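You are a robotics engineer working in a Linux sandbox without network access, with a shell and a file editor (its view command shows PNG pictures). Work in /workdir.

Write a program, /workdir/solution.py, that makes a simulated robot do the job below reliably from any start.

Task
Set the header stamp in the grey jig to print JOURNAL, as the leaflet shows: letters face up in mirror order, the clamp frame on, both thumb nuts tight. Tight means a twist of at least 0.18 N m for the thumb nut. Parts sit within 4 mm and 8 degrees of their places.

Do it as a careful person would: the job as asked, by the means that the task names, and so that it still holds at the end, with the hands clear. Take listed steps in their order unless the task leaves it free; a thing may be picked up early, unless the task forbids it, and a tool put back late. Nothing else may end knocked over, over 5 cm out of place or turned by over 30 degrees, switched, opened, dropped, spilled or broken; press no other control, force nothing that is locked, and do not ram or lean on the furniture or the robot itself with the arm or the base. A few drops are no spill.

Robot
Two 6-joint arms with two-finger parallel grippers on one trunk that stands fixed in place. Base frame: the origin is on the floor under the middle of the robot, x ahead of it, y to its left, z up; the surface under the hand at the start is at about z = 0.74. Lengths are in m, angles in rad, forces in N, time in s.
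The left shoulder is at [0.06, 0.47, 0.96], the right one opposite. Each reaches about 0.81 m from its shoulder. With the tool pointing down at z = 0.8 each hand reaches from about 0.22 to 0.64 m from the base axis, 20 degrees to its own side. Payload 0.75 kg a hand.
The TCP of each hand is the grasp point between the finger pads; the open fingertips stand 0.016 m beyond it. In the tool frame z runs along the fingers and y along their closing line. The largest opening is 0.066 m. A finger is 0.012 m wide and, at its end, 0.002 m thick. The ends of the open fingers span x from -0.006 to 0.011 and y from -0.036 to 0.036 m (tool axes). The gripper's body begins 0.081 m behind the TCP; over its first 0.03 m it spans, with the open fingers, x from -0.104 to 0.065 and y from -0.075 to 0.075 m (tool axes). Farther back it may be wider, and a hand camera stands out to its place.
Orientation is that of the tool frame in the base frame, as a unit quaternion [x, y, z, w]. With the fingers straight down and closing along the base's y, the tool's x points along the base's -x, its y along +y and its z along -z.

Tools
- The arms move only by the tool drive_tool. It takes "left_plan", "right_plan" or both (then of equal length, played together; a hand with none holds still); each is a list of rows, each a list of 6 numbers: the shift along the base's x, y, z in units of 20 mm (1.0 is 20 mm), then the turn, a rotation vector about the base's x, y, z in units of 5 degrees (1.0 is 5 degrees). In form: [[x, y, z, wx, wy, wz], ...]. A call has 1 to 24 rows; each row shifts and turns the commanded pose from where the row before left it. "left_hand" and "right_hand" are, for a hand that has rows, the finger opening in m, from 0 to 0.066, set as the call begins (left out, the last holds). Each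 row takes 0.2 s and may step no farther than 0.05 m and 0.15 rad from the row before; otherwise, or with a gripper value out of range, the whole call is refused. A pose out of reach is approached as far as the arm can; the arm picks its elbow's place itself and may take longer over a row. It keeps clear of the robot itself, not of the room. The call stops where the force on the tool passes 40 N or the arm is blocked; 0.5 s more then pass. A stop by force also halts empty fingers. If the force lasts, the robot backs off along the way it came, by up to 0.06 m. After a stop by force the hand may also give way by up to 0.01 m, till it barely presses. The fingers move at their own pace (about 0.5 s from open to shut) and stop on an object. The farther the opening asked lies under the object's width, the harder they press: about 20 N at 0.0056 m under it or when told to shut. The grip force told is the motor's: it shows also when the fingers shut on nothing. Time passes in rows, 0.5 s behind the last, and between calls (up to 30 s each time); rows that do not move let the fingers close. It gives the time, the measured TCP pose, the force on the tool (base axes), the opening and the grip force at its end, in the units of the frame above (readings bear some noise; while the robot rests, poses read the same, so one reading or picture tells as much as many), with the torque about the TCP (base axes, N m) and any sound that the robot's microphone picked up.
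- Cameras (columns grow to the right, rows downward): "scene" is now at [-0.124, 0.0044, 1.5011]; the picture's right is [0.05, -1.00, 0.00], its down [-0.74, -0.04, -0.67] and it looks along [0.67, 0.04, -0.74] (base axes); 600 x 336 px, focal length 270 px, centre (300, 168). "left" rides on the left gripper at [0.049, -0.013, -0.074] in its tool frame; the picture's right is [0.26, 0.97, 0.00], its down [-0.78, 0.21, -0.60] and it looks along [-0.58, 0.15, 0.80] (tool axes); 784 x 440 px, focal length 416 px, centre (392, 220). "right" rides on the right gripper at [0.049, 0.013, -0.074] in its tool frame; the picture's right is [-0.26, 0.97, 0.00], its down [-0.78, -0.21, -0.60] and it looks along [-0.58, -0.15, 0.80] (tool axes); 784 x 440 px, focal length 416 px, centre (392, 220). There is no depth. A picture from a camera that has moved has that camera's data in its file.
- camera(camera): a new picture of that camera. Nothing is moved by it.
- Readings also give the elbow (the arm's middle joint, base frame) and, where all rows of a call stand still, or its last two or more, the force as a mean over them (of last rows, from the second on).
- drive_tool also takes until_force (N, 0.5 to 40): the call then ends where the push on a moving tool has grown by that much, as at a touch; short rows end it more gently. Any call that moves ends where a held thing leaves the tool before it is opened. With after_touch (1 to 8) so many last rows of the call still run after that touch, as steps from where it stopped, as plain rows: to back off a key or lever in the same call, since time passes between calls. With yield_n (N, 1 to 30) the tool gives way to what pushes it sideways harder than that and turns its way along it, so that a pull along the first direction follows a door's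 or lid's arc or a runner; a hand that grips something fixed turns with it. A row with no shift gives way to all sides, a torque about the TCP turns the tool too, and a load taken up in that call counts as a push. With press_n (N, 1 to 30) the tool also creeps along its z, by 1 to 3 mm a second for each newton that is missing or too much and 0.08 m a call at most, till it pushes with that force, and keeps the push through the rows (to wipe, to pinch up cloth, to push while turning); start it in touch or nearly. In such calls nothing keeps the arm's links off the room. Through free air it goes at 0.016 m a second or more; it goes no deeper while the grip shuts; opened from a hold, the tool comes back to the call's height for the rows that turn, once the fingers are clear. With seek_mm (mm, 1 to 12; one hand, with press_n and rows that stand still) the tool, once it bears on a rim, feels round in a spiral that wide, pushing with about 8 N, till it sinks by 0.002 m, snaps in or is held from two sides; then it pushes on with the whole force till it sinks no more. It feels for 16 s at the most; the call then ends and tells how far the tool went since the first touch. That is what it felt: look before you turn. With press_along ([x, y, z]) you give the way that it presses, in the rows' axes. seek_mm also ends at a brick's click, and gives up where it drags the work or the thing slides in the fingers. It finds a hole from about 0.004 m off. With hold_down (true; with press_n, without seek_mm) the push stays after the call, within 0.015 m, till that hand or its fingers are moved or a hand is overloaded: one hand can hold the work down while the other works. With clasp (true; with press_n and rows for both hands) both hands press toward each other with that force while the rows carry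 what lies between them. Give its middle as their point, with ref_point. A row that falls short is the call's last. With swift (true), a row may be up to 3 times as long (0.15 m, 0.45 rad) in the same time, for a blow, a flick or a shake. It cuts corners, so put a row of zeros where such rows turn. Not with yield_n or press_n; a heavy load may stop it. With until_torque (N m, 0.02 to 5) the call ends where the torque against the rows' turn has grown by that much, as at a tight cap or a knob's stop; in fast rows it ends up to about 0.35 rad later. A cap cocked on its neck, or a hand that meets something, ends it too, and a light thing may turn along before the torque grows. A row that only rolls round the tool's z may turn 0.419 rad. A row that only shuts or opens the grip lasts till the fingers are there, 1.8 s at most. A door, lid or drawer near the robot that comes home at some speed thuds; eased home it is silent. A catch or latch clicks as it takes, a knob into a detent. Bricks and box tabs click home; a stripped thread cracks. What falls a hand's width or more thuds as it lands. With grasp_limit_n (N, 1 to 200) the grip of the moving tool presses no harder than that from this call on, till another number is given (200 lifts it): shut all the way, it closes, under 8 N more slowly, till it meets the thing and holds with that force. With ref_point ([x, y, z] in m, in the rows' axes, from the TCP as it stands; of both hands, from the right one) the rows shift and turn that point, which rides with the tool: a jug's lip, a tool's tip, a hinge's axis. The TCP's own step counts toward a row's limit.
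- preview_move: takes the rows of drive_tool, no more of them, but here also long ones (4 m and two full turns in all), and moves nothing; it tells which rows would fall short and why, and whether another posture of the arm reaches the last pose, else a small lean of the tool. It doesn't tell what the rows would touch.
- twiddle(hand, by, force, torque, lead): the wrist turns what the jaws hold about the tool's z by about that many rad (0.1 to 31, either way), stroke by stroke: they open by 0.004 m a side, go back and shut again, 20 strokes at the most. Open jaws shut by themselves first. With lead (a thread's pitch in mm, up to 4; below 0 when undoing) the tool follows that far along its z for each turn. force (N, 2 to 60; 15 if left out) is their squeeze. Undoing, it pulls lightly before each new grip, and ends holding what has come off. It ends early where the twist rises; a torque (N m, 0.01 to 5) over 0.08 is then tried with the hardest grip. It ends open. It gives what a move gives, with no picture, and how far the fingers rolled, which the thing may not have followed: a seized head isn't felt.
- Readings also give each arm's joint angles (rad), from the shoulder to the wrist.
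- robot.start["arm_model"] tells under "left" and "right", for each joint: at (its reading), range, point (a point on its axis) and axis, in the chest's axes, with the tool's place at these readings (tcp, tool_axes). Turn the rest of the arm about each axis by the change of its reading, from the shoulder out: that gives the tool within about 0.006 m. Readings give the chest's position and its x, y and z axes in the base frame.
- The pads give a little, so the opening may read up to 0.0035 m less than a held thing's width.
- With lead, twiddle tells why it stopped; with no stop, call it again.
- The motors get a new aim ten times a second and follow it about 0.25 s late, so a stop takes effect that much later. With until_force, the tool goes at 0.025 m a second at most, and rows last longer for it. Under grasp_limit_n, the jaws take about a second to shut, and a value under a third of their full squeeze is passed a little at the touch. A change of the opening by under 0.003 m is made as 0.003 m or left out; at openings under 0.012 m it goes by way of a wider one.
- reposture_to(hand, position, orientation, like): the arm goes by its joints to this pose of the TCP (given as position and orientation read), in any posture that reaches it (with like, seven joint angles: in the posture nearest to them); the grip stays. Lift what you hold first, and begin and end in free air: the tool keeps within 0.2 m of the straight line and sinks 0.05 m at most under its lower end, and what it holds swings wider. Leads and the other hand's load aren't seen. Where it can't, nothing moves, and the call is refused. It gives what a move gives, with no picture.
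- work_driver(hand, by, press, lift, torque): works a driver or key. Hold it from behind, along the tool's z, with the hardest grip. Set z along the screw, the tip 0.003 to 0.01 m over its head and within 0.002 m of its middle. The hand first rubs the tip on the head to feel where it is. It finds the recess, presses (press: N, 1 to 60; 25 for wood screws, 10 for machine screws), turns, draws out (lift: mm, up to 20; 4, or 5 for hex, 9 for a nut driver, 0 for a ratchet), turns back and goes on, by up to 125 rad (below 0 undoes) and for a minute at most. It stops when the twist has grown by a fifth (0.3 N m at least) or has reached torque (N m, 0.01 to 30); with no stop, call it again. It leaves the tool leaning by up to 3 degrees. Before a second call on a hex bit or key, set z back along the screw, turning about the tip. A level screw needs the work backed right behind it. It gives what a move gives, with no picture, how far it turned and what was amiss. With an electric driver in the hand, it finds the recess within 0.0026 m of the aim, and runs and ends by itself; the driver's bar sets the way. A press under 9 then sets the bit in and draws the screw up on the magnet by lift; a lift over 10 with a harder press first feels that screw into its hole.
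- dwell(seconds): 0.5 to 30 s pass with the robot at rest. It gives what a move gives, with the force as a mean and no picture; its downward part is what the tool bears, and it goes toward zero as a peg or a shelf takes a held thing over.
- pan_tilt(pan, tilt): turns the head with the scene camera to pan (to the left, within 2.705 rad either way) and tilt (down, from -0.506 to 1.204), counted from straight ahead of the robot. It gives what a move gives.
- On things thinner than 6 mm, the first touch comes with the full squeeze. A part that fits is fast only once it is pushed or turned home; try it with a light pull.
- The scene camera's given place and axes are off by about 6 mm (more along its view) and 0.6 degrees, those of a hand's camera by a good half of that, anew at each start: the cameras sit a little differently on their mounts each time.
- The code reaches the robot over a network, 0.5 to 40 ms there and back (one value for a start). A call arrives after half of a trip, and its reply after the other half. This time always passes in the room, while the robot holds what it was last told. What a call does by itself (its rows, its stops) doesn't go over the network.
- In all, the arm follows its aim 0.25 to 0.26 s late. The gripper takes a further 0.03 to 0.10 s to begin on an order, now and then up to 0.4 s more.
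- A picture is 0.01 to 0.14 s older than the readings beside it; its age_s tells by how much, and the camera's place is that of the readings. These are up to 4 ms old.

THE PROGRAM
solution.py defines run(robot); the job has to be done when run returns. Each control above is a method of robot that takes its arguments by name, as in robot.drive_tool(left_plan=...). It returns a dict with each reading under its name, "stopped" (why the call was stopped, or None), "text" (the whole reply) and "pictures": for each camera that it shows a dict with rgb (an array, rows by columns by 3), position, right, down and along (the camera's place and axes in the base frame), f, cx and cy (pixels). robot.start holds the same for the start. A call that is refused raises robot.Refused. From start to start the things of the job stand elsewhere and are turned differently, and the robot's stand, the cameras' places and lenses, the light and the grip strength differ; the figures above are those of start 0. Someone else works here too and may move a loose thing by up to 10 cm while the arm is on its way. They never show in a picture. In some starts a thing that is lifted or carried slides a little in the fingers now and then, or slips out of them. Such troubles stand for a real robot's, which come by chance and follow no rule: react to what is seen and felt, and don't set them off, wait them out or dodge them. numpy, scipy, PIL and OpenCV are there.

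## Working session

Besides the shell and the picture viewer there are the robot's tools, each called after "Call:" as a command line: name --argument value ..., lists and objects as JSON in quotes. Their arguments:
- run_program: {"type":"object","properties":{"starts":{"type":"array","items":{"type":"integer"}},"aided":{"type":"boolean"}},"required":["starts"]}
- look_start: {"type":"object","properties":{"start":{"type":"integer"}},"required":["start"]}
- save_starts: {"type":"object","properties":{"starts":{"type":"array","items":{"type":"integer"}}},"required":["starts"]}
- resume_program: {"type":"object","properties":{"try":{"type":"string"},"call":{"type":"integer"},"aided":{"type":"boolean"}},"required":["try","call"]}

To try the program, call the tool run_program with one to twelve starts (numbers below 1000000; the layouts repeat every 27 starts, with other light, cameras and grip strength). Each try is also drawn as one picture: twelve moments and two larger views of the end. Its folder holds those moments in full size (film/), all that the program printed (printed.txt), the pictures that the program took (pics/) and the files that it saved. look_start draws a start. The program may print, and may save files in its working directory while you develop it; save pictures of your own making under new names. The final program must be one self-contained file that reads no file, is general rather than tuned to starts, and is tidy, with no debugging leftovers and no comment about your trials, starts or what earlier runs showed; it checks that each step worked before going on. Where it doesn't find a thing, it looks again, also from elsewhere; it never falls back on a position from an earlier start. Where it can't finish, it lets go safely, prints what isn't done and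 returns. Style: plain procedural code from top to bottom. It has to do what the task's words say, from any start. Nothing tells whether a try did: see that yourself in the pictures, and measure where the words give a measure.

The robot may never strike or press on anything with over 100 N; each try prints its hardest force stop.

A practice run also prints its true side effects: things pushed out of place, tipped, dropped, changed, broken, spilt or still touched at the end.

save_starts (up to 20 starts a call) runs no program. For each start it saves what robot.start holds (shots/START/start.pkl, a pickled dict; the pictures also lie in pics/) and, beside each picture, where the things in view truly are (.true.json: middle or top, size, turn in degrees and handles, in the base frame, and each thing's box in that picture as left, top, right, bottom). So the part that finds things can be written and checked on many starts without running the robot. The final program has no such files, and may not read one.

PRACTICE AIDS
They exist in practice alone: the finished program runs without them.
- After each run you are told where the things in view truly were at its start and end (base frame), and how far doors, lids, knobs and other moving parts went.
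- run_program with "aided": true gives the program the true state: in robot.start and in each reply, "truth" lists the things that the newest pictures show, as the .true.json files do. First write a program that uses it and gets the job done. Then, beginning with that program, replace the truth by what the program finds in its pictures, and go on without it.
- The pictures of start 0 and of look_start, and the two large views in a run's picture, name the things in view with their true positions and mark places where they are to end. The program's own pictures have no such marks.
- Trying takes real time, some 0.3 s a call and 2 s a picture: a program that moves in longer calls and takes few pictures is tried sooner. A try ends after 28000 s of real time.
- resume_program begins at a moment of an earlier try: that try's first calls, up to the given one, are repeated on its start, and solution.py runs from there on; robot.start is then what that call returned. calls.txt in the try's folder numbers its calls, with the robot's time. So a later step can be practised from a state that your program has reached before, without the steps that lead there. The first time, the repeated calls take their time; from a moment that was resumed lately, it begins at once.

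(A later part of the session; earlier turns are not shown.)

```bash
cd /workdir; ls; wc -l src/*.py dev/*.py; cat build.py; cat src/a_geom.py src/b_kin.py
```

```text
build.py
dev
pics
runs
shots
solution.py
src
start0
v
   59 src/a_geom.py
   96 src/b_kin.py
  123 src/b_shapes.py
  223 src/c_vision.py
  139 src/d_arms.py
  172 src/e_plan.py
  250 src/f_find.py
  193 src/g_job.py
   32 dev/ba.py
   30 dev/base.py
   23 dev/cal.py
   26 dev/e1.py
   37 dev/e2.py
   62 dev/e3.py
   41 dev/e4.py
   40 dev/e5.py
   95 dev/hooks.py
   23 dev/kin0.py
    2 dev/load.py
   18 dev/mont.py
   18 dev/plot.py
   34 dev/shapes0.py
   25 dev/vis.py
 1761 total
import sys,glob,base64,re
s=''.join(open(f).read() for f in sorted(glob.glob('src/*.py')))
a=sys.argv[1:]
if a:
    s+=open('dev/hooks.py').read()
    if len(a)>1:
        s+=f"\nSTATE={base64.b64encode(open(a[1],'rb').read())!r}\nCALL={re.findall(r'[0-9]+',a[1])[-1]}\n"+open(a[2]).read()
compile(s,'solution.py','exec');open('solution.py','w').write(s);print(len(s.split('\n')),'lines')
from types import SimpleNamespace as Bag

import cv2
import numpy as np
from scipy.spatial import cKDTree
from scipy.spatial.transform import Rotation

TABLE = 740.0
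X, Y, Z = np.eye(3)


# ---------------------------------------------------------------- poses (4 x 4, in mm)

def pose(p=(0, 0, 0), R=None):
    T = np.eye(4)
    T[:3, 3] = p
    if R is not None:
        T[:3, :3] = R
    return T


def turn(axis, degrees):
    return Rotation.from_rotvec(np.radians(degrees) * np.asarray(axis, float)).as_matrix()


def inv(T):
    return pose(-T[:3, :3].T @ T[:3, 3], T[:3, :3].T)


def carry(T, points):
    return np.asarray(points, float) @ T[:3, :3].T + T[:3, 3]


def moved(T, step):
    """T shifted by step[:3] and turned about its own origin by step[3:], both in outer axes."""
    step = np.r_[step, np.zeros(6 - len(step))]
    return pose(T[:3, 3] + step[:3], Rotation.from_rotvec(step[3:]).as_matrix() @ T[:3, :3])


def between(A, B):
    """The step that takes pose A to pose B."""
    return np.r_[B[:3, 3] - A[:3, 3], Rotation.from_matrix(B[:3, :3] @ A[:3, :3].T).as_rotvec()]


def norm(v):
    return np.linalg.norm(v, axis=-1)


def yaw_of(T):
    return np.degrees(np.arctan2(T[1, 0] - T[0, 1], T[0, 0] + T[1, 1]))


def lean_of(T):
    return np.degrees(np.arccos(np.clip(T[2, 2], -1, 1)))


def spread(shift, lean, yaw=None):
    """Covariance of a pose step from its deviations in mm and degrees."""
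    return np.diag(np.r_[np.ones(3) * shift, np.radians([lean, lean, lean if yaw is None else yaw])] ** 2)


# ---------------------------------------------------------------- the arm's geometry

SHOULDER_SIDE = {"left": 1, "right": -1}
UPPER_ARM, FOREARM, HAND = np.array([60.0, 0, 300]), 300.0, 199.7
BENT = np.arctan2(UPPER_ARM[0], UPPER_ARM[2])


def about(axis, angle):
    c, s = np.cos(angle), np.sin(angle)
    return np.array([[c, 0, s], [0, 1, 0], [-s, 0, c]] if axis == "y" else [[c, -s, 0], [s, c, 0], [0, 0, 1]])


def links(shoulder, q):
    """The tool's pose, and a point on each joint's axis and that axis."""
    waist = about("z", q[0])
    fore = waist @ about("y", q[1] + q[2])
    rolled = fore @ about("z", q[3])
    hand = rolled @ about("y", q[4])
    elbow = shoulder + waist @ about("y", q[1]) @ UPPER_ARM
    wrist = elbow + FOREARM * fore[:, 2]
    tool = pose(wrist + HAND * hand[:, 2], hand @ about("z", q[5]))
    return (tool, np.array([shoulder, shoulder, elbow, wrist, wrist, wrist]),
            np.array([Z, waist[:, 1], waist[:, 1], fore[:, 2], rolled[:, 1], hand[:, 2]]))


def forward(shoulder, q):
    return links(shoulder, q)[0]


def joints(shoulder, T):
    """The joint angles for one or many tool poses, elbow up; the arm is nearly stretched where a pose is too far."""
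    w = T[..., :3, 3] - HAND * T[..., :3, 2] - shoulder
    upper = norm(UPPER_ARM)
    elbow = np.arccos(np.clip((norm(w) ** 2 - upper ** 2 - FOREARM ** 2) / (2 * upper * FOREARM), -1, 0.985))
    pitch = np.arctan2(norm(w[..., :2]), w[..., 2]) - np.arctan2(FOREARM * np.sin(elbow), upper + FOREARM * np.cos(elbow))
    waist = np.arctan2(w[..., 1], w[..., 0])
    (cw, cf), (sw, sf) = np.cos([waist, pitch + elbow]), np.sin([waist, pitch + elbow])
    fore = np.moveaxis(np.array([[cw * cf, sw * cf, -sf], [-sw, cw, 0 * cw], [cw * sf, sw * sf, cf]]), (0, 1), (-2, -1))
    M = fore @ T[..., :3, :3]
    return np.stack([waist, pitch - BENT, elbow + BENT, np.arctan2(M[..., 1, 2], M[..., 0, 2]),
                     np.arccos(np.clip(M[..., 2, 2], -1, 1)), np.arctan2(M[..., 2, 1], -M[..., 2, 0])], -1)


# ---------------------------------------------------------------- where the hands truly are
# An arm's errors: six joint offsets, the shift of its base, and the step of its camera on the hand.

ERROR_DOUBT = np.r_[0.02, 0.008, 0.008, 0.045, 0.045, 0.045, 6, 4, 3, 2.5, 2.5, 2.5, 0.005, 0.005, 0.005]
STAMP_DOUBT = np.r_[25, 25, 0.1]


def true_tool(arm, q):
    return forward(arm.shoulder + arm.errors[6:9], q + arm.errors[:6])


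def read_joints(arm, T):
    """The joint readings at which the tool truly stands at pose T."""
    return joints(arm.shoulder + arm.errors[6:9], T) - arm.errors[:6]


def true_camera(arm, q):
    return true_tool(arm, q) @ moved(arm.mount, arm.errors[9:])


def stamp_steps(world, arm, q):
    """How each unknown moves the stamp's pose against the pose at which this arm's camera sees it."""
    tool, points, axes = links(arm.shoulder + arm.errors[6:9], q + arm.errors[:6])
    hand, eye, middle = tool[:3, :3].T, true_camera(arm, q)[:3, 3], world.stamp.pose[:3, 3]
    steps, first = np.zeros((33, 6)), 0 if arm.name == "left" else 15
    steps[first:first + 15] = -np.block([[np.cross(axes, middle - points), axes], [np.eye(3), 0 * hand],
                                         [hand, 0 * hand], [np.cross(hand, middle - eye), hand]])
    steps[30:] = np.eye(6)[[0, 1, 5]]
    return steps.T


def calibrate(world):
    """Fits both arms' errors and the stamp's place to all sightings of the stamp."""
    prior = np.diag(np.r_[ERROR_DOUBT, ERROR_DOUBT, STAMP_DOUBT] ** -2.0)
    left, right = world.arms
    for _ in range(5):
        values = np.r_[left.errors, right.errors, between(world.stamp.first, world.stamp.pose)[[0, 1, 5]]]
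        known, pull = prior.copy(), -prior @ values
        for sight in world.sights:
            J = stamp_steps(world, sight.arm, sight.q)
            miss = between(world.stamp.pose, true_camera(sight.arm, sight.q) @ sight.pose)
            weight = sight.known / (1 + sight.misfit / 20)
            known += J.T @ weight @ J
            pull += J.T @ weight @ miss
        world.doubt = np.linalg.inv(known)
        step = world.doubt @ pull
        left.errors, right.errors = left.errors + step[:15], right.errors + step[15:30]
        world.stamp.pose = moved(world.stamp.pose, [step[30], step[31], 0, 0, 0, step[32]])
        for sight in world.sights:
            miss = between(world.stamp.pose, true_camera(sight.arm, sight.q) @ sight.pose)
            sight.misfit = miss @ sight.known @ miss
```

```bash
cd /workdir; cat src/b_shapes.py src/d_arms.py
```

```text
# ---------------------------------------------------------------- the parts' shapes (origin: middle of the underside)

INK = 5
WOOD, RED = (195, 150, 100), (175, 42, 42)
BRASS, GREY = ((165, 125, 40), (115, 70, 18)), ((75, 80, 90), (55, 58, 62))
WALNUT, STEEL = ((105, 72, 58), (70, 45, 32)), ((185, 185, 190), (165, 165, 168))
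BLACK, BEECH = ((52, 55, 63), (38, 39, 42)), ((170, 135, 95), (125, 95, 62))
WHITE, SHADE = ((205, 200, 195), (170, 160, 150)), ((45, 25, 12), (45, 25, 12))
SIDES = (-1, 1)
FLOOR, RIM, POCKET_END, STUD_Y, STUD_TOP, FRAME_TOP = 30.0, 38.0, 56.9, 92.1, 58.0, 46.0
WORD = "JOURNAL"
WIDTH = {"J": 12.0, "O": 17.9, "U": 16.4, "R": 15.9, "N": 16.8, "A": 17.5, "L": 13.8}
ROUND = np.c_[np.cos(np.arange(20) * np.pi / 10), np.sin(np.arange(20) * np.pi / 10)]
GLYPHS = {  # anticlockwise outlines, clockwise holes; x is the letter's up
    "J": [[(7.9, 0), (7.9, 4.4), (-3.6, 4.4), (-5.3, 4), (-6.7, 2.8), (-7.6, 0.6), (-7.9, -1.5), (-7.8, -3.6), (-5.5, -4.3),
           (-5.5, -2), (-5.1, -0.7), (-3.9, 0)]],
    "O": [ROUND * (8.05, 7.55), ROUND * (4.8, -4.4)],
    "U": [[(8, 6.8), (-2, 6.8), (-4.3, 6.3), (-6.3, 4.9), (-7.6, 2.7), (-8.1, 0), (-7.6, -2.7), (-6.3, -4.9), (-4.3, -6.3),
           (-2, -6.8), (8, -6.8), (8, -3.5), (-2.2, -3.5), (-3.7, -2.9), (-4.6, -1.5), (-4.85, 0), (-4.6, 1.5), (-3.7, 2.9),
           (-2.2, 3.5), (8, 3.5)]],
    "R": [[(8, -6.55), (8, -2), (7.7, 0), (6.7, 1.8), (5, 2.9), (3, 3.2), (1.1, 2.8), (-0.7, 1.5), (-8, 6.55), (-8, 2.75),
           (-3, -0.6), (-1.7, -2.3), (-1.7, -2.95), (-8, -2.95), (-8, -6.55)],
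          [(4.9, -2.95), (1.6, -2.95), (2.1, -0.5), (3.4, -0.1), (4.6, -1.1)]],
    "N": [[(8, 7), (-8, 7), (-8, 4.35), (2.1, -3.9), (-8, -3.9), (-8, -7), (8, -7), (8, -4.35), (-2.1, 3.9), (8, 3.9)]],
    "A": [[(8, 1), (-8, 7.3), (-8, 4.15), (-3.7, 2.45), (-3.7, -2.45), (-8, -4.15), (-8, -7.3), (8, -1)],
          [(2.5, 0), (-0.5, -1.15), (-0.5, 1.15)]],
    "L": [[(8, -5.55), (8, -1.9), (-4.9, -1.9), (-4.9, 5.5), (-8, 5.5), (-8, -5.55)]],
}


def box(x, y, z, paint):
    ends = np.array([x if np.ndim(x) else (-x, x), y if np.ndim(y) else (-y, y), z], float)
    return ends.min(1), ends.max(1), 0, paint


def post(y, radius, z, paint):
    return np.array([-radius, y - radius, z[0]], float), np.array([radius, y + radius, z[1]], float), radius, paint


def line(a, b, n):
    a, b = np.array(a, float), np.array(b, float)
    return a + (np.arange(n) + 0.5)[:, None] / n * (b - a), np.tile((b - a) / norm(b - a), (n, 1))


def rect(x, y, z, nx, ny):
    return [line((-x, s * y, z), (x, s * y, z), nx) for s in SIDES] + [line((s * x, -y, z), (s * x, y, z), ny) for s in SIDES]


def uprights(x, y, z, n):
    return [line((a * x, b * y, z[0]), (a * x, b * y, z[1]), n) for a in SIDES for b in SIDES]


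def ring(y, radius, z, n):
    a = np.arange(n) * 2 * np.pi / n
    return np.c_[radius * np.cos(a), y + radius * np.sin(a), z + 0 * a], np.c_[-np.sin(a), np.cos(a), 0 * a]


def assembled(solids, edges, prints=()):
    """An edge is its points and tangents, and maybe the one side from which it shows."""
    return Bag(solids=solids, prints=prints, points=np.vstack([e[0] for e in edges]), tangents=np.vstack([e[1] for e in edges]),
               facing=np.vstack([e[2] if len(e) > 2 else 0 * e[1] for e in edges]))


def inked(outlines):
    ink = np.zeros((20 * INK, 20 * INK), np.uint8)
    cv2.fillPoly(ink, [np.round(16 * INK * (np.array(o) + 10)).astype(np.int32) for o in outlines], 1, shift=4)
    return ink


def stamp_shape():
    solids = [box(31.55, 115.6, (0, 18), GREY), box(22.3, 106.3, (18, FLOOR), WALNUT), box(12, 138, (0, 3.6), GREY)]
    edges = (rect(19.5, 61.9, RIM, 16, 40) + rect(19.5, 61.9, FLOOR, 12, 30) + uprights(19.5, 61.9, (FLOOR, RIM), 3)
             + rect(14.45, POCKET_END, FLOOR, 12, 30) + rect(14.45, POCKET_END, 36.55, 8, 20) + rect(15.6, 58.05, RIM, 8, 20)
             + rect(31.55, 115.6, 18, 14, 40) + rect(12, 138, 3.6, 7, 0))
    for s in SIDES:
        for x, y, top in ((14.45, POCKET_END, 36.55), (15.6, 58.05, RIM)):
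            solids += [box((s * x, s * 19.5), 61.9, (FLOOR, top), BRASS), box(19.5, (s * y, s * 61.9), (FLOOR, top), BRASS)]
        solids += [post(s * STUD_Y, 11, (FLOOR, RIM), BRASS), post(s * STUD_Y, 3, (RIM, STUD_TOP - 1), STEEL),
                   post(s * 128.4, 4.5, (3.6, 6.5), STEEL)]
        edges += [ring(s * STUD_Y, 11, RIM, 28), ring(s * STUD_Y, 11, FLOOR, 28), ring(s * STUD_Y, 2, STUD_TOP, 10),
                  ring(s * 128.4, 4.5, 6.5, 12)] + [line((a * 12, s * 117, 3.6), (a * 12, s * 137, 3.6), 6) for a in SIDES]
    return assembled(solids, edges)


def frame_shape():
    solids, edges = [], uprights(19.9, 106, (0.2, 7.7), 3)
    for z in (0.2, 7.7):
        edges += rect(19.9, 106, z, 14, 50) + rect(10.95, 57.85, z, 8, 30)
    for s in SIDES:
        solids += [box((s * 10.95, s * 19.9), 106, (0.2, 7.7), BLACK), box(19.9, (s * 57.85, s * 106), (0.2, 7.7), BLACK)]
        edges += [ring(s * STUD_Y, 3.7, 7.7, 14)]
    return assembled(solids, edges)


def letter_shape(letter):
    half = WIDTH[letter] / 2
    solids = [box(14, half, (0, 7.5), BEECH), box(10, half, (7.5, 30.5), BEECH), box(9.75, half - 0.2, (30.5, 31), WHITE)]
    edges = (rect(14, half, 0, 10, 6) + rect(14, half, 7.5, 0, 6) + uprights(14, half, (0, 7.5), 3)
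             + uprights(9.95, half, (7.5, 30.5), 8) + rect(9.75, half - 0.2, 31, 12, 10)
             + [line((a * 10, b * half, 7.5), (a * 14, b * half, 7.5), 2) for a in SIDES for b in SIDES])
    for outline in map(np.array, GLYPHS[letter]):
        for a, b in zip(outline, np.roll(outline, -1, 0)):
            for z, side in ((31, 1), (33, -1)):
                points, tangents = line((*a, z), (*b, z), max(1, int(norm(b - a) / 1.3)))
                edges.append((points, tangents, side * np.cross(tangents, Z)))
    ink = inked(GLYPHS[letter])
    return assembled(solids, edges, [(33, ink, RED), (32, ink, (110, 25, 25))])


def nut_shape():
    return assembled([post(0, 12.6, (4, 13), BRASS), post(0, 7, (0, 4), BRASS)],
                     [ring(0, 12.6, 13, 72), ring(0, 12.6, 4, 48), ring(0, 3.2, 13, 36)],
                     [(13.05, inked([3.2 * ROUND]), SHADE[0])])


STAMP, FRAME, NUT = stamp_shape(), frame_shape(), nut_shape()
LETTERS = {letter: letter_shape(letter) for letter in WORD}
FINGER_PARTS = [np.array([[x, y, z] for x, y, z in ((5, 0, 16.5), (-5, 0, 16.5), (5, 2, 16.5), (-5, 2, 16.5), (21, 0, -45),
                                                    (-18, 0, -45), (21, 21, -45), (-18, 21, -45))], float),
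                np.array([[x, y, z] for y in (0, 26) for x, z in ((20, -43), (25.5, -48), (28, -55), (27, -62), (-10, -62),
                                                                   (-10, -45))], float)]


# ---------------------------------------------------------------- moving the soft arms
# A joint rests behind its aim, by gravity and against the way it last turned. So every exact move ends alike,
# coming down from above, and what it misses by is taken off the next aim.

DOWN = turn(Y, 180)
SINKING = np.array([-0.004, -0.006, -0.003, 0, 0, 0])
RISING = np.array([0.006, -0.034, -0.014, 0, 0, 0])
WIDE, CLEAR = 66.0, TABLE + 80
HAND_ENDS = np.array([[x, y, z] for x, half, z in ((-6, 35, 16), (6, 35, 16), (65, 30, -61), (65, 60, -81), (-104, 45, -81),
                                                   (-70, 75, -81), (40, 75, -81)) for y in (-half, half)], float)


def take_readings(world, reply):
    for arm in world.arms:
        turned = Rotation.from_quat(reply[arm.name + "_orientation"]).as_matrix()
        arm.q = joints(arm.shoulder, pose(1000 * np.array(reply[arm.name + "_position"]), turned))
        arm.gap = 1000 * reply[arm.name + "_finger_gap"]


def tool_of(arm):
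    return true_tool(arm, arm.q)


def reset_aim(arm):
    arm.aim = forward(arm.shoulder, arm.q + SINKING)


def rows_for(step):
    return max(norm(step[:3]) / 49, norm(step[3:]) / 0.147)


def drive(world, arm, steps, gap=None):
    """Moves the arm's aim by these steps. False where the robot stopped the move."""
    rows = []
    for step in steps:
        count = int(rows_for(step)) + 1
        rows += [(np.r_[step[:3] / 20, np.degrees(step[3:]) / 5] / count).tolist()] * count
        arm.aim = moved(arm.aim, step)
    fingers = {} if gap is None else {arm.name + "_hand": min(gap, WIDE) / 1000}
    for first in range(0, len(rows), 24):
        reply = world.robot.drive_tool(**{arm.name + "_plan": rows[first:first + 24]}, **(fingers if first == 0 else {}))
        take_readings(world, reply)
        if reply["stopped"]:
            reset_aim(arm)
            return False
    return True


def follow(world, arm, path, gap=None):
    """Aims the arm at these joint angles in turn."""
    aims = [arm.aim] + [forward(arm.shoulder, q) for q in path]
    return drive(world, arm, [between(a, b) for a, b in zip(aims, aims[1:])], gap)


def set_fingers(world, arm, gap):
    drive(world, arm, [np.zeros(6)], gap)


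def lowest(arm, tool):
    ends = HAND_ENDS if arm.load is None else np.vstack([HAND_ENDS, carry(arm.grip, arm.load.shape.points)])
    return carry(tool, ends)[:, 2].min()


def aloft(arm, tool):
    return moved(tool, max(0.0, CLEAR - lowest(arm, tool)) * Z)


def drawn_back(tool):
    """Where the hand may turn without coming near what stands at the back of the table."""
    return moved(tool, min(0.0, 570 - tool[0, 3]) * X)


def lift_path(arm, height):
    rises = [rise for rise in (2, 12, 32) if rise < height - 2] + [height]
    return [read_joints(arm, moved(tool_of(arm), rise * Z)) + RISING for rise in rises]


def last_stretch(arm, tool):
    leads = ((14, RISING), (11, RISING * [1, 0.5, 1, 0, 0, 0]), (7, SINKING), (3, SINKING), (0, SINKING))
    return [read_joints(arm, moved(tool, rise * Z)) + lead for rise, lead in leads]


def learn_miss(arm, tool, gain):
    """Allows in further aims for what the hand has missed this pose by, but not for being held up. Gives the miss."""
    miss = between(tool, tool_of(arm))
    lesson = between(forward(arm.shoulder, read_joints(arm, tool)), forward(arm.shoulder, arm.q))
    arm.aim = moved(arm.aim, gain * lesson * [1, 1, 1, 0.7, 0.7, 0.7])
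    return miss


def travel(world, arm, tool, gap=None):
    """Goes up, over all that stands on the table, and from above to a true pose of the tool."""
    now, above = tool_of(arm), aloft(arm, moved(tool, 14 * Z))
    path = lift_path(arm, aloft(arm, now)[2, 3] - now[2, 3])
    if norm(between(now, tool)[3:]) > 0.3 or norm((tool - now)[:2, 3]) > 60:
        a, b = read_joints(arm, drawn_back(aloft(arm, now))), read_joints(arm, drawn_back(above))
        fine = [read_joints(arm, aloft(arm, drawn_back(true_tool(arm, q)))) + RISING for q in np.linspace(a, b, 150)]
        for q, onward in zip(fine, fine[1:]):
            if rows_for(between(forward(arm.shoulder, path[-1]), forward(arm.shoulder, onward))) > 0.98:
                path.append(q)
    if above[2, 3] > tool[2, 3] + 16:
        path.append(read_joints(arm, above) + RISING)
    arrived = follow(world, arm, path + last_stretch(arm, tool), gap)
    if arrived:
        learn_miss(arm, tool, 0.9)
    return arrived


def park(world, arm):
    place = pose((300, 0.85 * arm.shoulder[1], 980), DOWN)
    if norm(between(tool_of(arm), place)[:3]) > 45:
        travel(world, arm, place)


def line_up(world, arm, grip, goal, tolerance, length=0.0, gap=None):
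    """Comes down, anew if need be, till the pose `grip` (in the tool's axes) meets its goal; length weighs the yaw."""
    tool = goal @ inv(grip)
    for attempt in range(6):
        rise = lift_path(arm, 2) if tool_of(arm)[2, 3] < tool[2, 3] + 8 else []
        if not follow(world, arm, rise + last_stretch(arm, tool), gap if attempt == 0 else None):
            return False
        miss = between(goal, tool_of(arm) @ grip)
        if miss[2] > 6:
            return False
        learn_miss(arm, tool, 0.6)
        if norm(miss[:2]) + length * abs(miss[5]) < tolerance * (1 + 0.15 * attempt) and abs(miss[2]) < 2.5:
            return True
    return False


def sink(world, arm, grip, goal):
    """Goes on down to the goal. Gives the height over it at which the pose `grip` stays."""
    now = tool_of(arm) @ grip
    count = int(max(0.0, now[2, 3] - goal[2, 3]) / 4.5) + 1
    heights = np.linspace(now[2, 3] - goal[2, 3], 0, count + 1)[1:]
    follow(world, arm, [read_joints(arm, moved(goal, height * Z) @ inv(grip)) + SINKING for height in heights])
    return (tool_of(arm) @ grip)[2, 3] - goal[2, 3]
```

```bash
cd /workdir; cat src/g_job.py; cat dev/hooks.py
```

```text
# ---------------------------------------------------------------- the job

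RESTING = np.diag(np.r_[2, 2, 1.5, 0.015, 0.015, 0.05] ** 2)
IN_HAND = np.diag(np.r_[2, 0.6, 2, 0.03, 0.1, 0.03] ** 2)


def lose(part):
    part.last, part.pose, part.done = part.pose if part.pose is not None else part.last, None, False


def pick(world, part):
    """Looks at a part from above its grip, takes it and checks the hold. Gives the arm that holds it, or None."""
    for _ in range(3):
        plan, before = plan_pick(world, part), part.pose
        if not np.isfinite(plan.cost):
            return None
        arm, tool = plan.arm, part.pose @ inv(plan.grip)
        make_way(world, arm)
        travel(world, arm, moved(tool, max(40, CLEAR - 6 - lowest(arm, tool)) * tool[:3, 2] / tool[2, 2]), WIDE)
        view = look(world, arm)
        if not refind(world, view, part, RESTING):
            lose(part)
        notice(world, view)
        if part.pose is None:
            return None
        if part.shape is NUT:
            part.pose = pose(part.pose[:3, 3], before[:3, :3])
        change = between(before, part.pose)
        if norm(change[:3]) + 60 * norm(change[3:]) < 9:
            break
    else:
        return None
    if not line_up(world, arm, plan.grip, moved(part.pose, 4 * Z), 1.4, gap=plan.width + OPENING):
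        return None
    sink(world, arm, plan.grip, part.pose)
    set_fingers(world, arm, 0)
    if abs(arm.gap - plan.width + 1.5) > 3.5:
        set_fingers(world, arm, plan.width + OPENING)
        return None
    arm.load, arm.grip, arm.width = part, inv(tool_of(arm)) @ part.pose, plan.width
    lose(part)
    return arm


def holding(arm):
    return arm.gap > arm.width - 6


def measure_grip(world, arm, view):
    """Measures how the part sits in the fingers. False where the view doesn't show it there."""
    tool, axes = tool_of(arm), np.kron(np.eye(2), tool_of(arm)[:3, :3])
    for wide in (False, True):
        fit = locate(view, arm.load.shape, tool @ arm.grip, axes @ IN_HAND @ axes.T * (4 if wide else 1), (), None, wide)
        if fit.count >= 30 and fit.score > 0.55:
            arm.grip = inv(tool) @ fit.pose
            return True
    return False


def letter_place(world, letter, packed=False):
    """A letter's y in the pocket: against its neighbour as that stands, or with the whole row packed to the right end."""
    k = WORD.index(letter)
    end = -POCKET_END + sum(WIDTH[other] for other in WORD[:k])
    if k and not packed:
        end = max(end, (inv(world.stamp.pose) @ world.parts[WORD[k - 1]].pose)[1, 3] + WIDTH[WORD[k - 1]] / 2)
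    return end + WIDTH[letter] / 2


def goal_of(world, part):
    if part.name in WORD:
        return world.stamp.pose @ pose((0, letter_place(world, part.name), FLOOR))
    if part.shape is FRAME:
        return world.stamp.pose @ pose(RIM * Z)
    return world.stamp.pose @ pose((0, part.side * STUD_Y, STUD_TOP))


def insert_letter(world, arm, goal):
    """Lowers the held letter into the pocket beside its neighbour, and slides it against that."""
    letter = arm.load.name
    room = POCKET_END - letter_place(world, letter) - WIDTH[letter] / 2
    aside = min(3.5, room / 2 + 0.6)
    if not (line_up(world, arm, arm.grip, goal @ pose((0, max(aside, 3), 37)), 1.6)
            and line_up(world, arm, arm.grip, goal @ pose((0, aside, 11)), 0.9)
            and sink(world, arm, arm.grip, goal @ pose((0, aside, -0.5))) < 3.5):
        return False
    if letter != WORD[-1]:
        slack = letter_place(world, letter) - letter_place(world, letter, True)
        sink(world, arm, arm.grip, goal @ pose((0, -slack - 3, -0.5)))
    return True


def insert_frame(world, arm, goal):
    return (line_up(world, arm, arm.grip, moved(goal, 29 * Z), 0.8, 70)
            and all(sink(world, arm, arm.grip, moved(goal, height * Z)) < 3.5 for height in (17, 9, -0.5)))


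def screw_nut(world, arm, goal):
    if not line_up(world, arm, arm.grip, moved(goal, 3 * Z), 0.7):
        return False
    sink(world, arm, arm.grip, moved(goal, -4 * Z))
    for _ in range(5):
        reply = world.robot.twiddle(hand=arm.name, by=25, force=15, torque=0.3, lead=1.0)
        take_readings(world, reply)
        reset_aim(arm)
        print(reply["text"], pp(inv(world.stamp.pose) @ tool_of(arm) @ arm.grip))
        look(world, arm)
    return True


def put_down(world, arm, spot):
    line_up(world, arm, arm.grip, moved(spot, 5 * Z), 3)
    return sink(world, arm, arm.grip, moved(spot, -Z)) < 5


def place(world, arm):
    """Takes the held part to its goal, or else to a free spot or back where it was, and lets go there."""
    part = arm.load
    for attempt in range(7):
        part.goal = goal_of(world, part)
        plan = plan_place(world, arm, attempt < 5)
        if not np.isfinite(plan.cost):
            plan = Bag(final=False, place=part.last)
        if not plan.final:
            height, put = 25, put_down
        else:
            height, put = {LETTERS.get(part.name) is part.shape: (55, insert_letter), part.shape is FRAME: (45, insert_frame),
                           part.shape is NUT: (20, screw_nut)}[True]
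        hover = moved(plan.place, height * Z) @ inv(arm.grip)
        travel(world, arm, hover)
        if not holding(arm):
            break
        before, stamp = arm.grip, world.stamp.pose
        seen = measure_grip(world, arm, look(world, arm))
        change = between(before, arm.grip)
        if attempt < 6 and (norm(change[:3]) + 40 * norm(change[3:]) > 6 or not seen and attempt < 1):
            continue
        if put(world, arm, world.stamp.pose @ inv(stamp) @ plan.place) or attempt == 6:
            part.pose, arm.load = tool_of(arm) @ arm.grip, None
            set_fingers(world, arm, arm.width + OPENING)
            travel(world, arm, hover)
            set_fingers(world, arm, WIDE)
            if not refind(world, look(world, arm), part, RESTING):
                lose(part)
            return
        if not holding(arm):
            break
    part.last, arm.load = tool_of(arm), None
    travel(world, arm, aloft(arm, tool_of(arm)), WIDE)


def seated(world, part):
    miss = between(goal_of(world, part), part.pose)
    return abs(miss[0]) < 1.8 and abs(miss[1]) < 3 and abs(miss[2]) < 2 and norm(miss[3:5]) < 0.07


def fit_part(world, part):
    for _ in range(8):
        if part.pose is None and not (find_frame(world) if part.shape is FRAME else search(world, [part], 12)):
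            return False
        part.goal = goal_of(world, part)
        arm = pick(world, part)
        if arm is not None:
            place(world, arm)
            if part.pose is not None and seated(world, part):
                part.done = True
                return True
    return False


def new_world(robot):
    world = Bag(robot=robot, parts=new_parts(), rests=[], bare=np.zeros(GROUND.shape[:2], bool))
    world.arms = [Bag(name=name, shoulder=np.array([60, 470 * side, 960.0]), errors=np.zeros(15), load=None)
                  for name, side in SHOULDER_SIDE.items()]
    take_readings(world, robot.start)
    for arm in world.arms:
        reset_aim(arm)
        arm.mount = inv(tool_of(arm)) @ camera_pose(robot.start["pictures"][arm.name])
    world.parts["first nut"].side, world.parts["second nut"].side = SIDES
    return world


def run(robot):
    world = new_world(robot)
    if find_stamp(world):
        find_frame(world)
        search(world, [part for part in world.parts.values() if part.shape is not FRAME], 9)
        for part in world.parts.values():
            if not fit_part(world, part):
                break
    for arm in world.arms:
        park(world, arm)


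# ======== dev hooks
import pickle, time, traceback, base64
DEV = Bag(log=open('log.txt', 'w'), calls=0, t=0, truth=[], n=0, world=None, views=[], t0=time.time())
np.set_printoptions(precision=2, suppress=True, linewidth=200)
def say(*a): print(f'[{DEV.calls} {DEV.t:.0f}s]', *a, file=DEV.log, flush=True)
def fmt(s): return ' '.join(f'{v:.1f}' for v in np.r_[s[:3], np.degrees(s[3:])])
def pp(T): return 'None' if T is None else fmt(between(np.eye(4), T))
class Proxy:
    def __init__(s, r): s.r = r; s.start = r.start; s.Refused = r.Refused
    def __getattr__(s, k):
        def f(**kw):
            r = getattr(s.r, k)(**kw); DEV.calls += 1; DEV.t = r.get('t', DEV.t); DEV.last = r
            if r.get('truth'): DEV.truth = r['truth']
            extra = [l for l in r['text'].split('\n') if not l.startswith(('t:', 'left_', 'right_', 'chest', 'head', 'left joints', 'right joints')) and l.strip()]
            if k != 'camera' and (extra or r['stopped']): say('   !', k, r['stopped'], ' | '.join(extra)[:420])
            return r
        return f
def true_miss(T, shape):
    name, z = ('thumb nut', 6.5) if shape is NUT else ('clamp frame', 4) if shape is FRAME else ('header stamp block', 0) if shape is STAMP else ('letter block', 16.5)
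    c = carry(T, z * Z); L = [t for t in DEV.truth if t['name'] == name]
    if not L: return ''
    t = min(L, key=lambda t: norm(np.array(t['centre']) * 1000 - c))
    return f"| truth-est {np.round(np.array(t['centre']) * 1000 - c, 1)} yaw {(t['yaw'] + 90 - yaw_of(T) + 90) % 180 - 90:.1f} tilt {t.get('tilt')}"
def snap(view, items, tag, sc=1):
    im = cv2.resize(np.ascontiguousarray(view.rgb[:, :, ::-1]).astype(np.uint8), None, fx=sc, fy=sc, interpolation=cv2.INTER_CUBIC)
    for k, (sh, T) in enumerate(items):
        P, _ = seen_edges(view, sh, T, [i for j, i in enumerate(items) if j != k])
        for u in (project(view, carry(T, P)) + .5) * sc - .5: cv2.circle(im, tuple(int(x) for x in np.round(u * 16)), 9, [(0, 255, 0), (255, 255, 0), (0, 255, 255)][k % 3], -1, cv2.LINE_AA, 4)
    cv2.putText(im, f'{DEV.calls} {tag}', (3, 14), 0, .5, (0, 255, 255), 1); cv2.imwrite(f'd{DEV.calls:03d}_{tag}.jpg', im)
def wrap(name, after=None, before=None):
    if name not in globals(): return
    f = globals()[name]
    def g(*a, **k):
        if before: before(*a, **k)
        r = f(*a, **k)
        if after: after(r, *a, **k)
        return r
    globals()[name] = g
def _loc(r, *a, **k): DEV.fit = r
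wrap('locate', _loc); wrap('fit_edges', _loc)
def fs(): return f'score {DEV.fit.score:.2f} alike {getattr(DEV.fit, "alike", 0):.2f} n {DEV.fit.count}'
def _bs(w, arm, v): DEV.fit = None; DEV.sp = w.stamp.pose
def _ss(r, w, arm, v):
    if DEV.fit: say('  stamp', arm.name, r, fs(), 'seen-model', fmt(between(DEV.sp, DEV.fit.pose)), 'rest', fmt(between(w.stamp.pose, true_camera(arm, arm.q) @ w.sights[-1].pose)) if r else '')
wrap('sight_stamp', _ss, _bs)
def _lk(v, w, arm): DEV.views.append(Bag(call=DEV.calls, rgb=v.rgb.astype(np.uint8), cam=v.cam, f=v.f, centre=v.centre, tool=tool_of(arm), gap=arm.gap, arm=arm.name, truth=DEV.truth))
wrap('look', _lk)
def _br(w, v, p, *a, **k): DEV.was = p.pose
def _rf(r, w, v, p, *a, **k):
    say('  refind', p.name, r, fs(), 'moved', fmt(between(DEV.was, DEV.fit.pose)), true_miss(DEV.fit.pose, p.shape)); snap(v, [(p.shape, DEV.fit.pose)] + standing(w, p), 'refind')
wrap('refind', _rf, _br)
def _bg(w, arm, v): DEV.was = tool_of(arm) @ arm.grip
def _mg(r, w, arm, v):
    say('  grip', r, fs(), 'moved', fmt(between(DEV.was, DEV.fit.pose)), f'gap {arm.gap:.1f}', true_miss(DEV.fit.pose, arm.load.shape)); snap(v, [(arm.load.shape, DEV.fit.pose)] + standing(w), 'grip')
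wrap('measure_grip', _mg, _bg)
def _bn(w, v): DEV.known = {n: p.pose for n, p in w.parts.items()}
def _nt(r, w, v):
    for n, p in w.parts.items():
        if p.pose is not DEV.known[n]: say('  noticed', n, pp(p.pose), true_miss(p.pose, p.shape) if p.pose is not None else '')
wrap('notice', _nt, _bn)
def _pl(r, w, x, *a): say(' plan', x.name, 'NONE' if not np.isfinite(r.cost) else f'{r.arm.name} cost {r.cost:.1f} final {r.final} w {r.width} tool in part {np.round(inv(r.grip)[:3, 3], 1)} z {np.round(inv(r.grip)[:3, 2], 2)} x {np.round(inv(r.grip)[:3, 0], 1)} to {pp(r.place)}')
wrap('plan_pick', _pl); wrap('plan_place', _pl)
wrap('learn_miss', lambda r, arm, T, g: g < .8 and say('      miss', fmt(r)))
wrap('line_up', lambda r, w, arm, grip, goal, *a, **k: say('   line_up', r, fmt(between(goal, tool_of(arm) @ grip)), f'z {goal[2, 3] - TABLE:.1f}'))
wrap('sink', lambda r, w, arm, grip, goal: say('   sink', fmt(between(goal, tool_of(arm) @ grip)), 'in stamp', pp(inv(w.stamp.pose) @ tool_of(arm) @ grip)))
wrap('travel', lambda r, w, arm, T, *a, **k: say('    travel', arm.name, r, np.round(T[:3, 3]), 'miss', fmt(between(T, tool_of(arm))), f'gap {arm.gap:.1f}'))
wrap('set_fingers', lambda r, w, arm, g: say('   fingers', g, f'-> {arm.gap:.1f} force', DEV.last[arm.name + '_grasp_force']))
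wrap('seated', lambda r, w, p: say(' SEATED', p.name, r, fmt(between(goal_of(w, p), p.pose)), 'in stamp', pp(inv(w.stamp.pose) @ p.pose)))
wrap('scan', lambda r, v, sh, *a: say(' scan', [pp(T) for T in r]))
wrap('find_stamp', lambda r, w: say('STAMP', r, pp(w.stamp.pose), [a.errors * np.r_[[1e3] * 6, [1] * 6, [1e3] * 3] for a in w.arms]))
def _state(w):
    return dict(stamp=w.stamp, sights=w.sights, arms=w.arms, doubt=w.doubt, bare=np.packbits(w.bare), rests=[T for _, T in w.rests],
                parts={n: {k: v for k, v in vars(p).items() if k not in ('shape', 'tools', 'widths', 'efforts', 'turns', 'fuss')} for n, p in w.parts.items()})
def _fp(w, p):
    say('PART', p.name, f'real {time.time() - DEV.t0:.0f}s cpu {time.process_time():.0f}s'); DEV.world = w
    if all(a.load is None for a in w.arms): pickle.dump(_state(w), open(f'state_{DEV.calls}.pkl', 'wb'))
wrap('fit_part', lambda r, w, p: say('DONE', p.name, r), _fp)
def restore(robot, blob):
    s = pickle.loads(base64.b64decode(blob)); w = Bag(robot=robot, parts=new_parts(), stamp=s['stamp'], sights=s['sights'], arms=s['arms'], doubt=s['doubt'], rests=[(REST, T) for T in s['rests']])
    w.bare = np.unpackbits(s['bare'])[:GROUND[..., 0].size].reshape(GROUND.shape[:2]) > 0
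    for n, d in s['parts'].items(): vars(w.parts[n]).update(d)
    return w
_run = run
def run(robot):
    try:
        if 'STATE' in globals():
            DEV.calls = CALL; w = restore(Proxy(robot), STATE)
            experiment(w)
        else: _run(Proxy(robot))
    except Exception:
        say(traceback.format_exc()); print(traceback.format_exc()[-600:])
    say('END', f'real {time.time() - DEV.t0:.0f}s cpu {time.process_time():.0f}s')
    pickle.dump(DEV.views, open('views.pkl', 'wb'))
```

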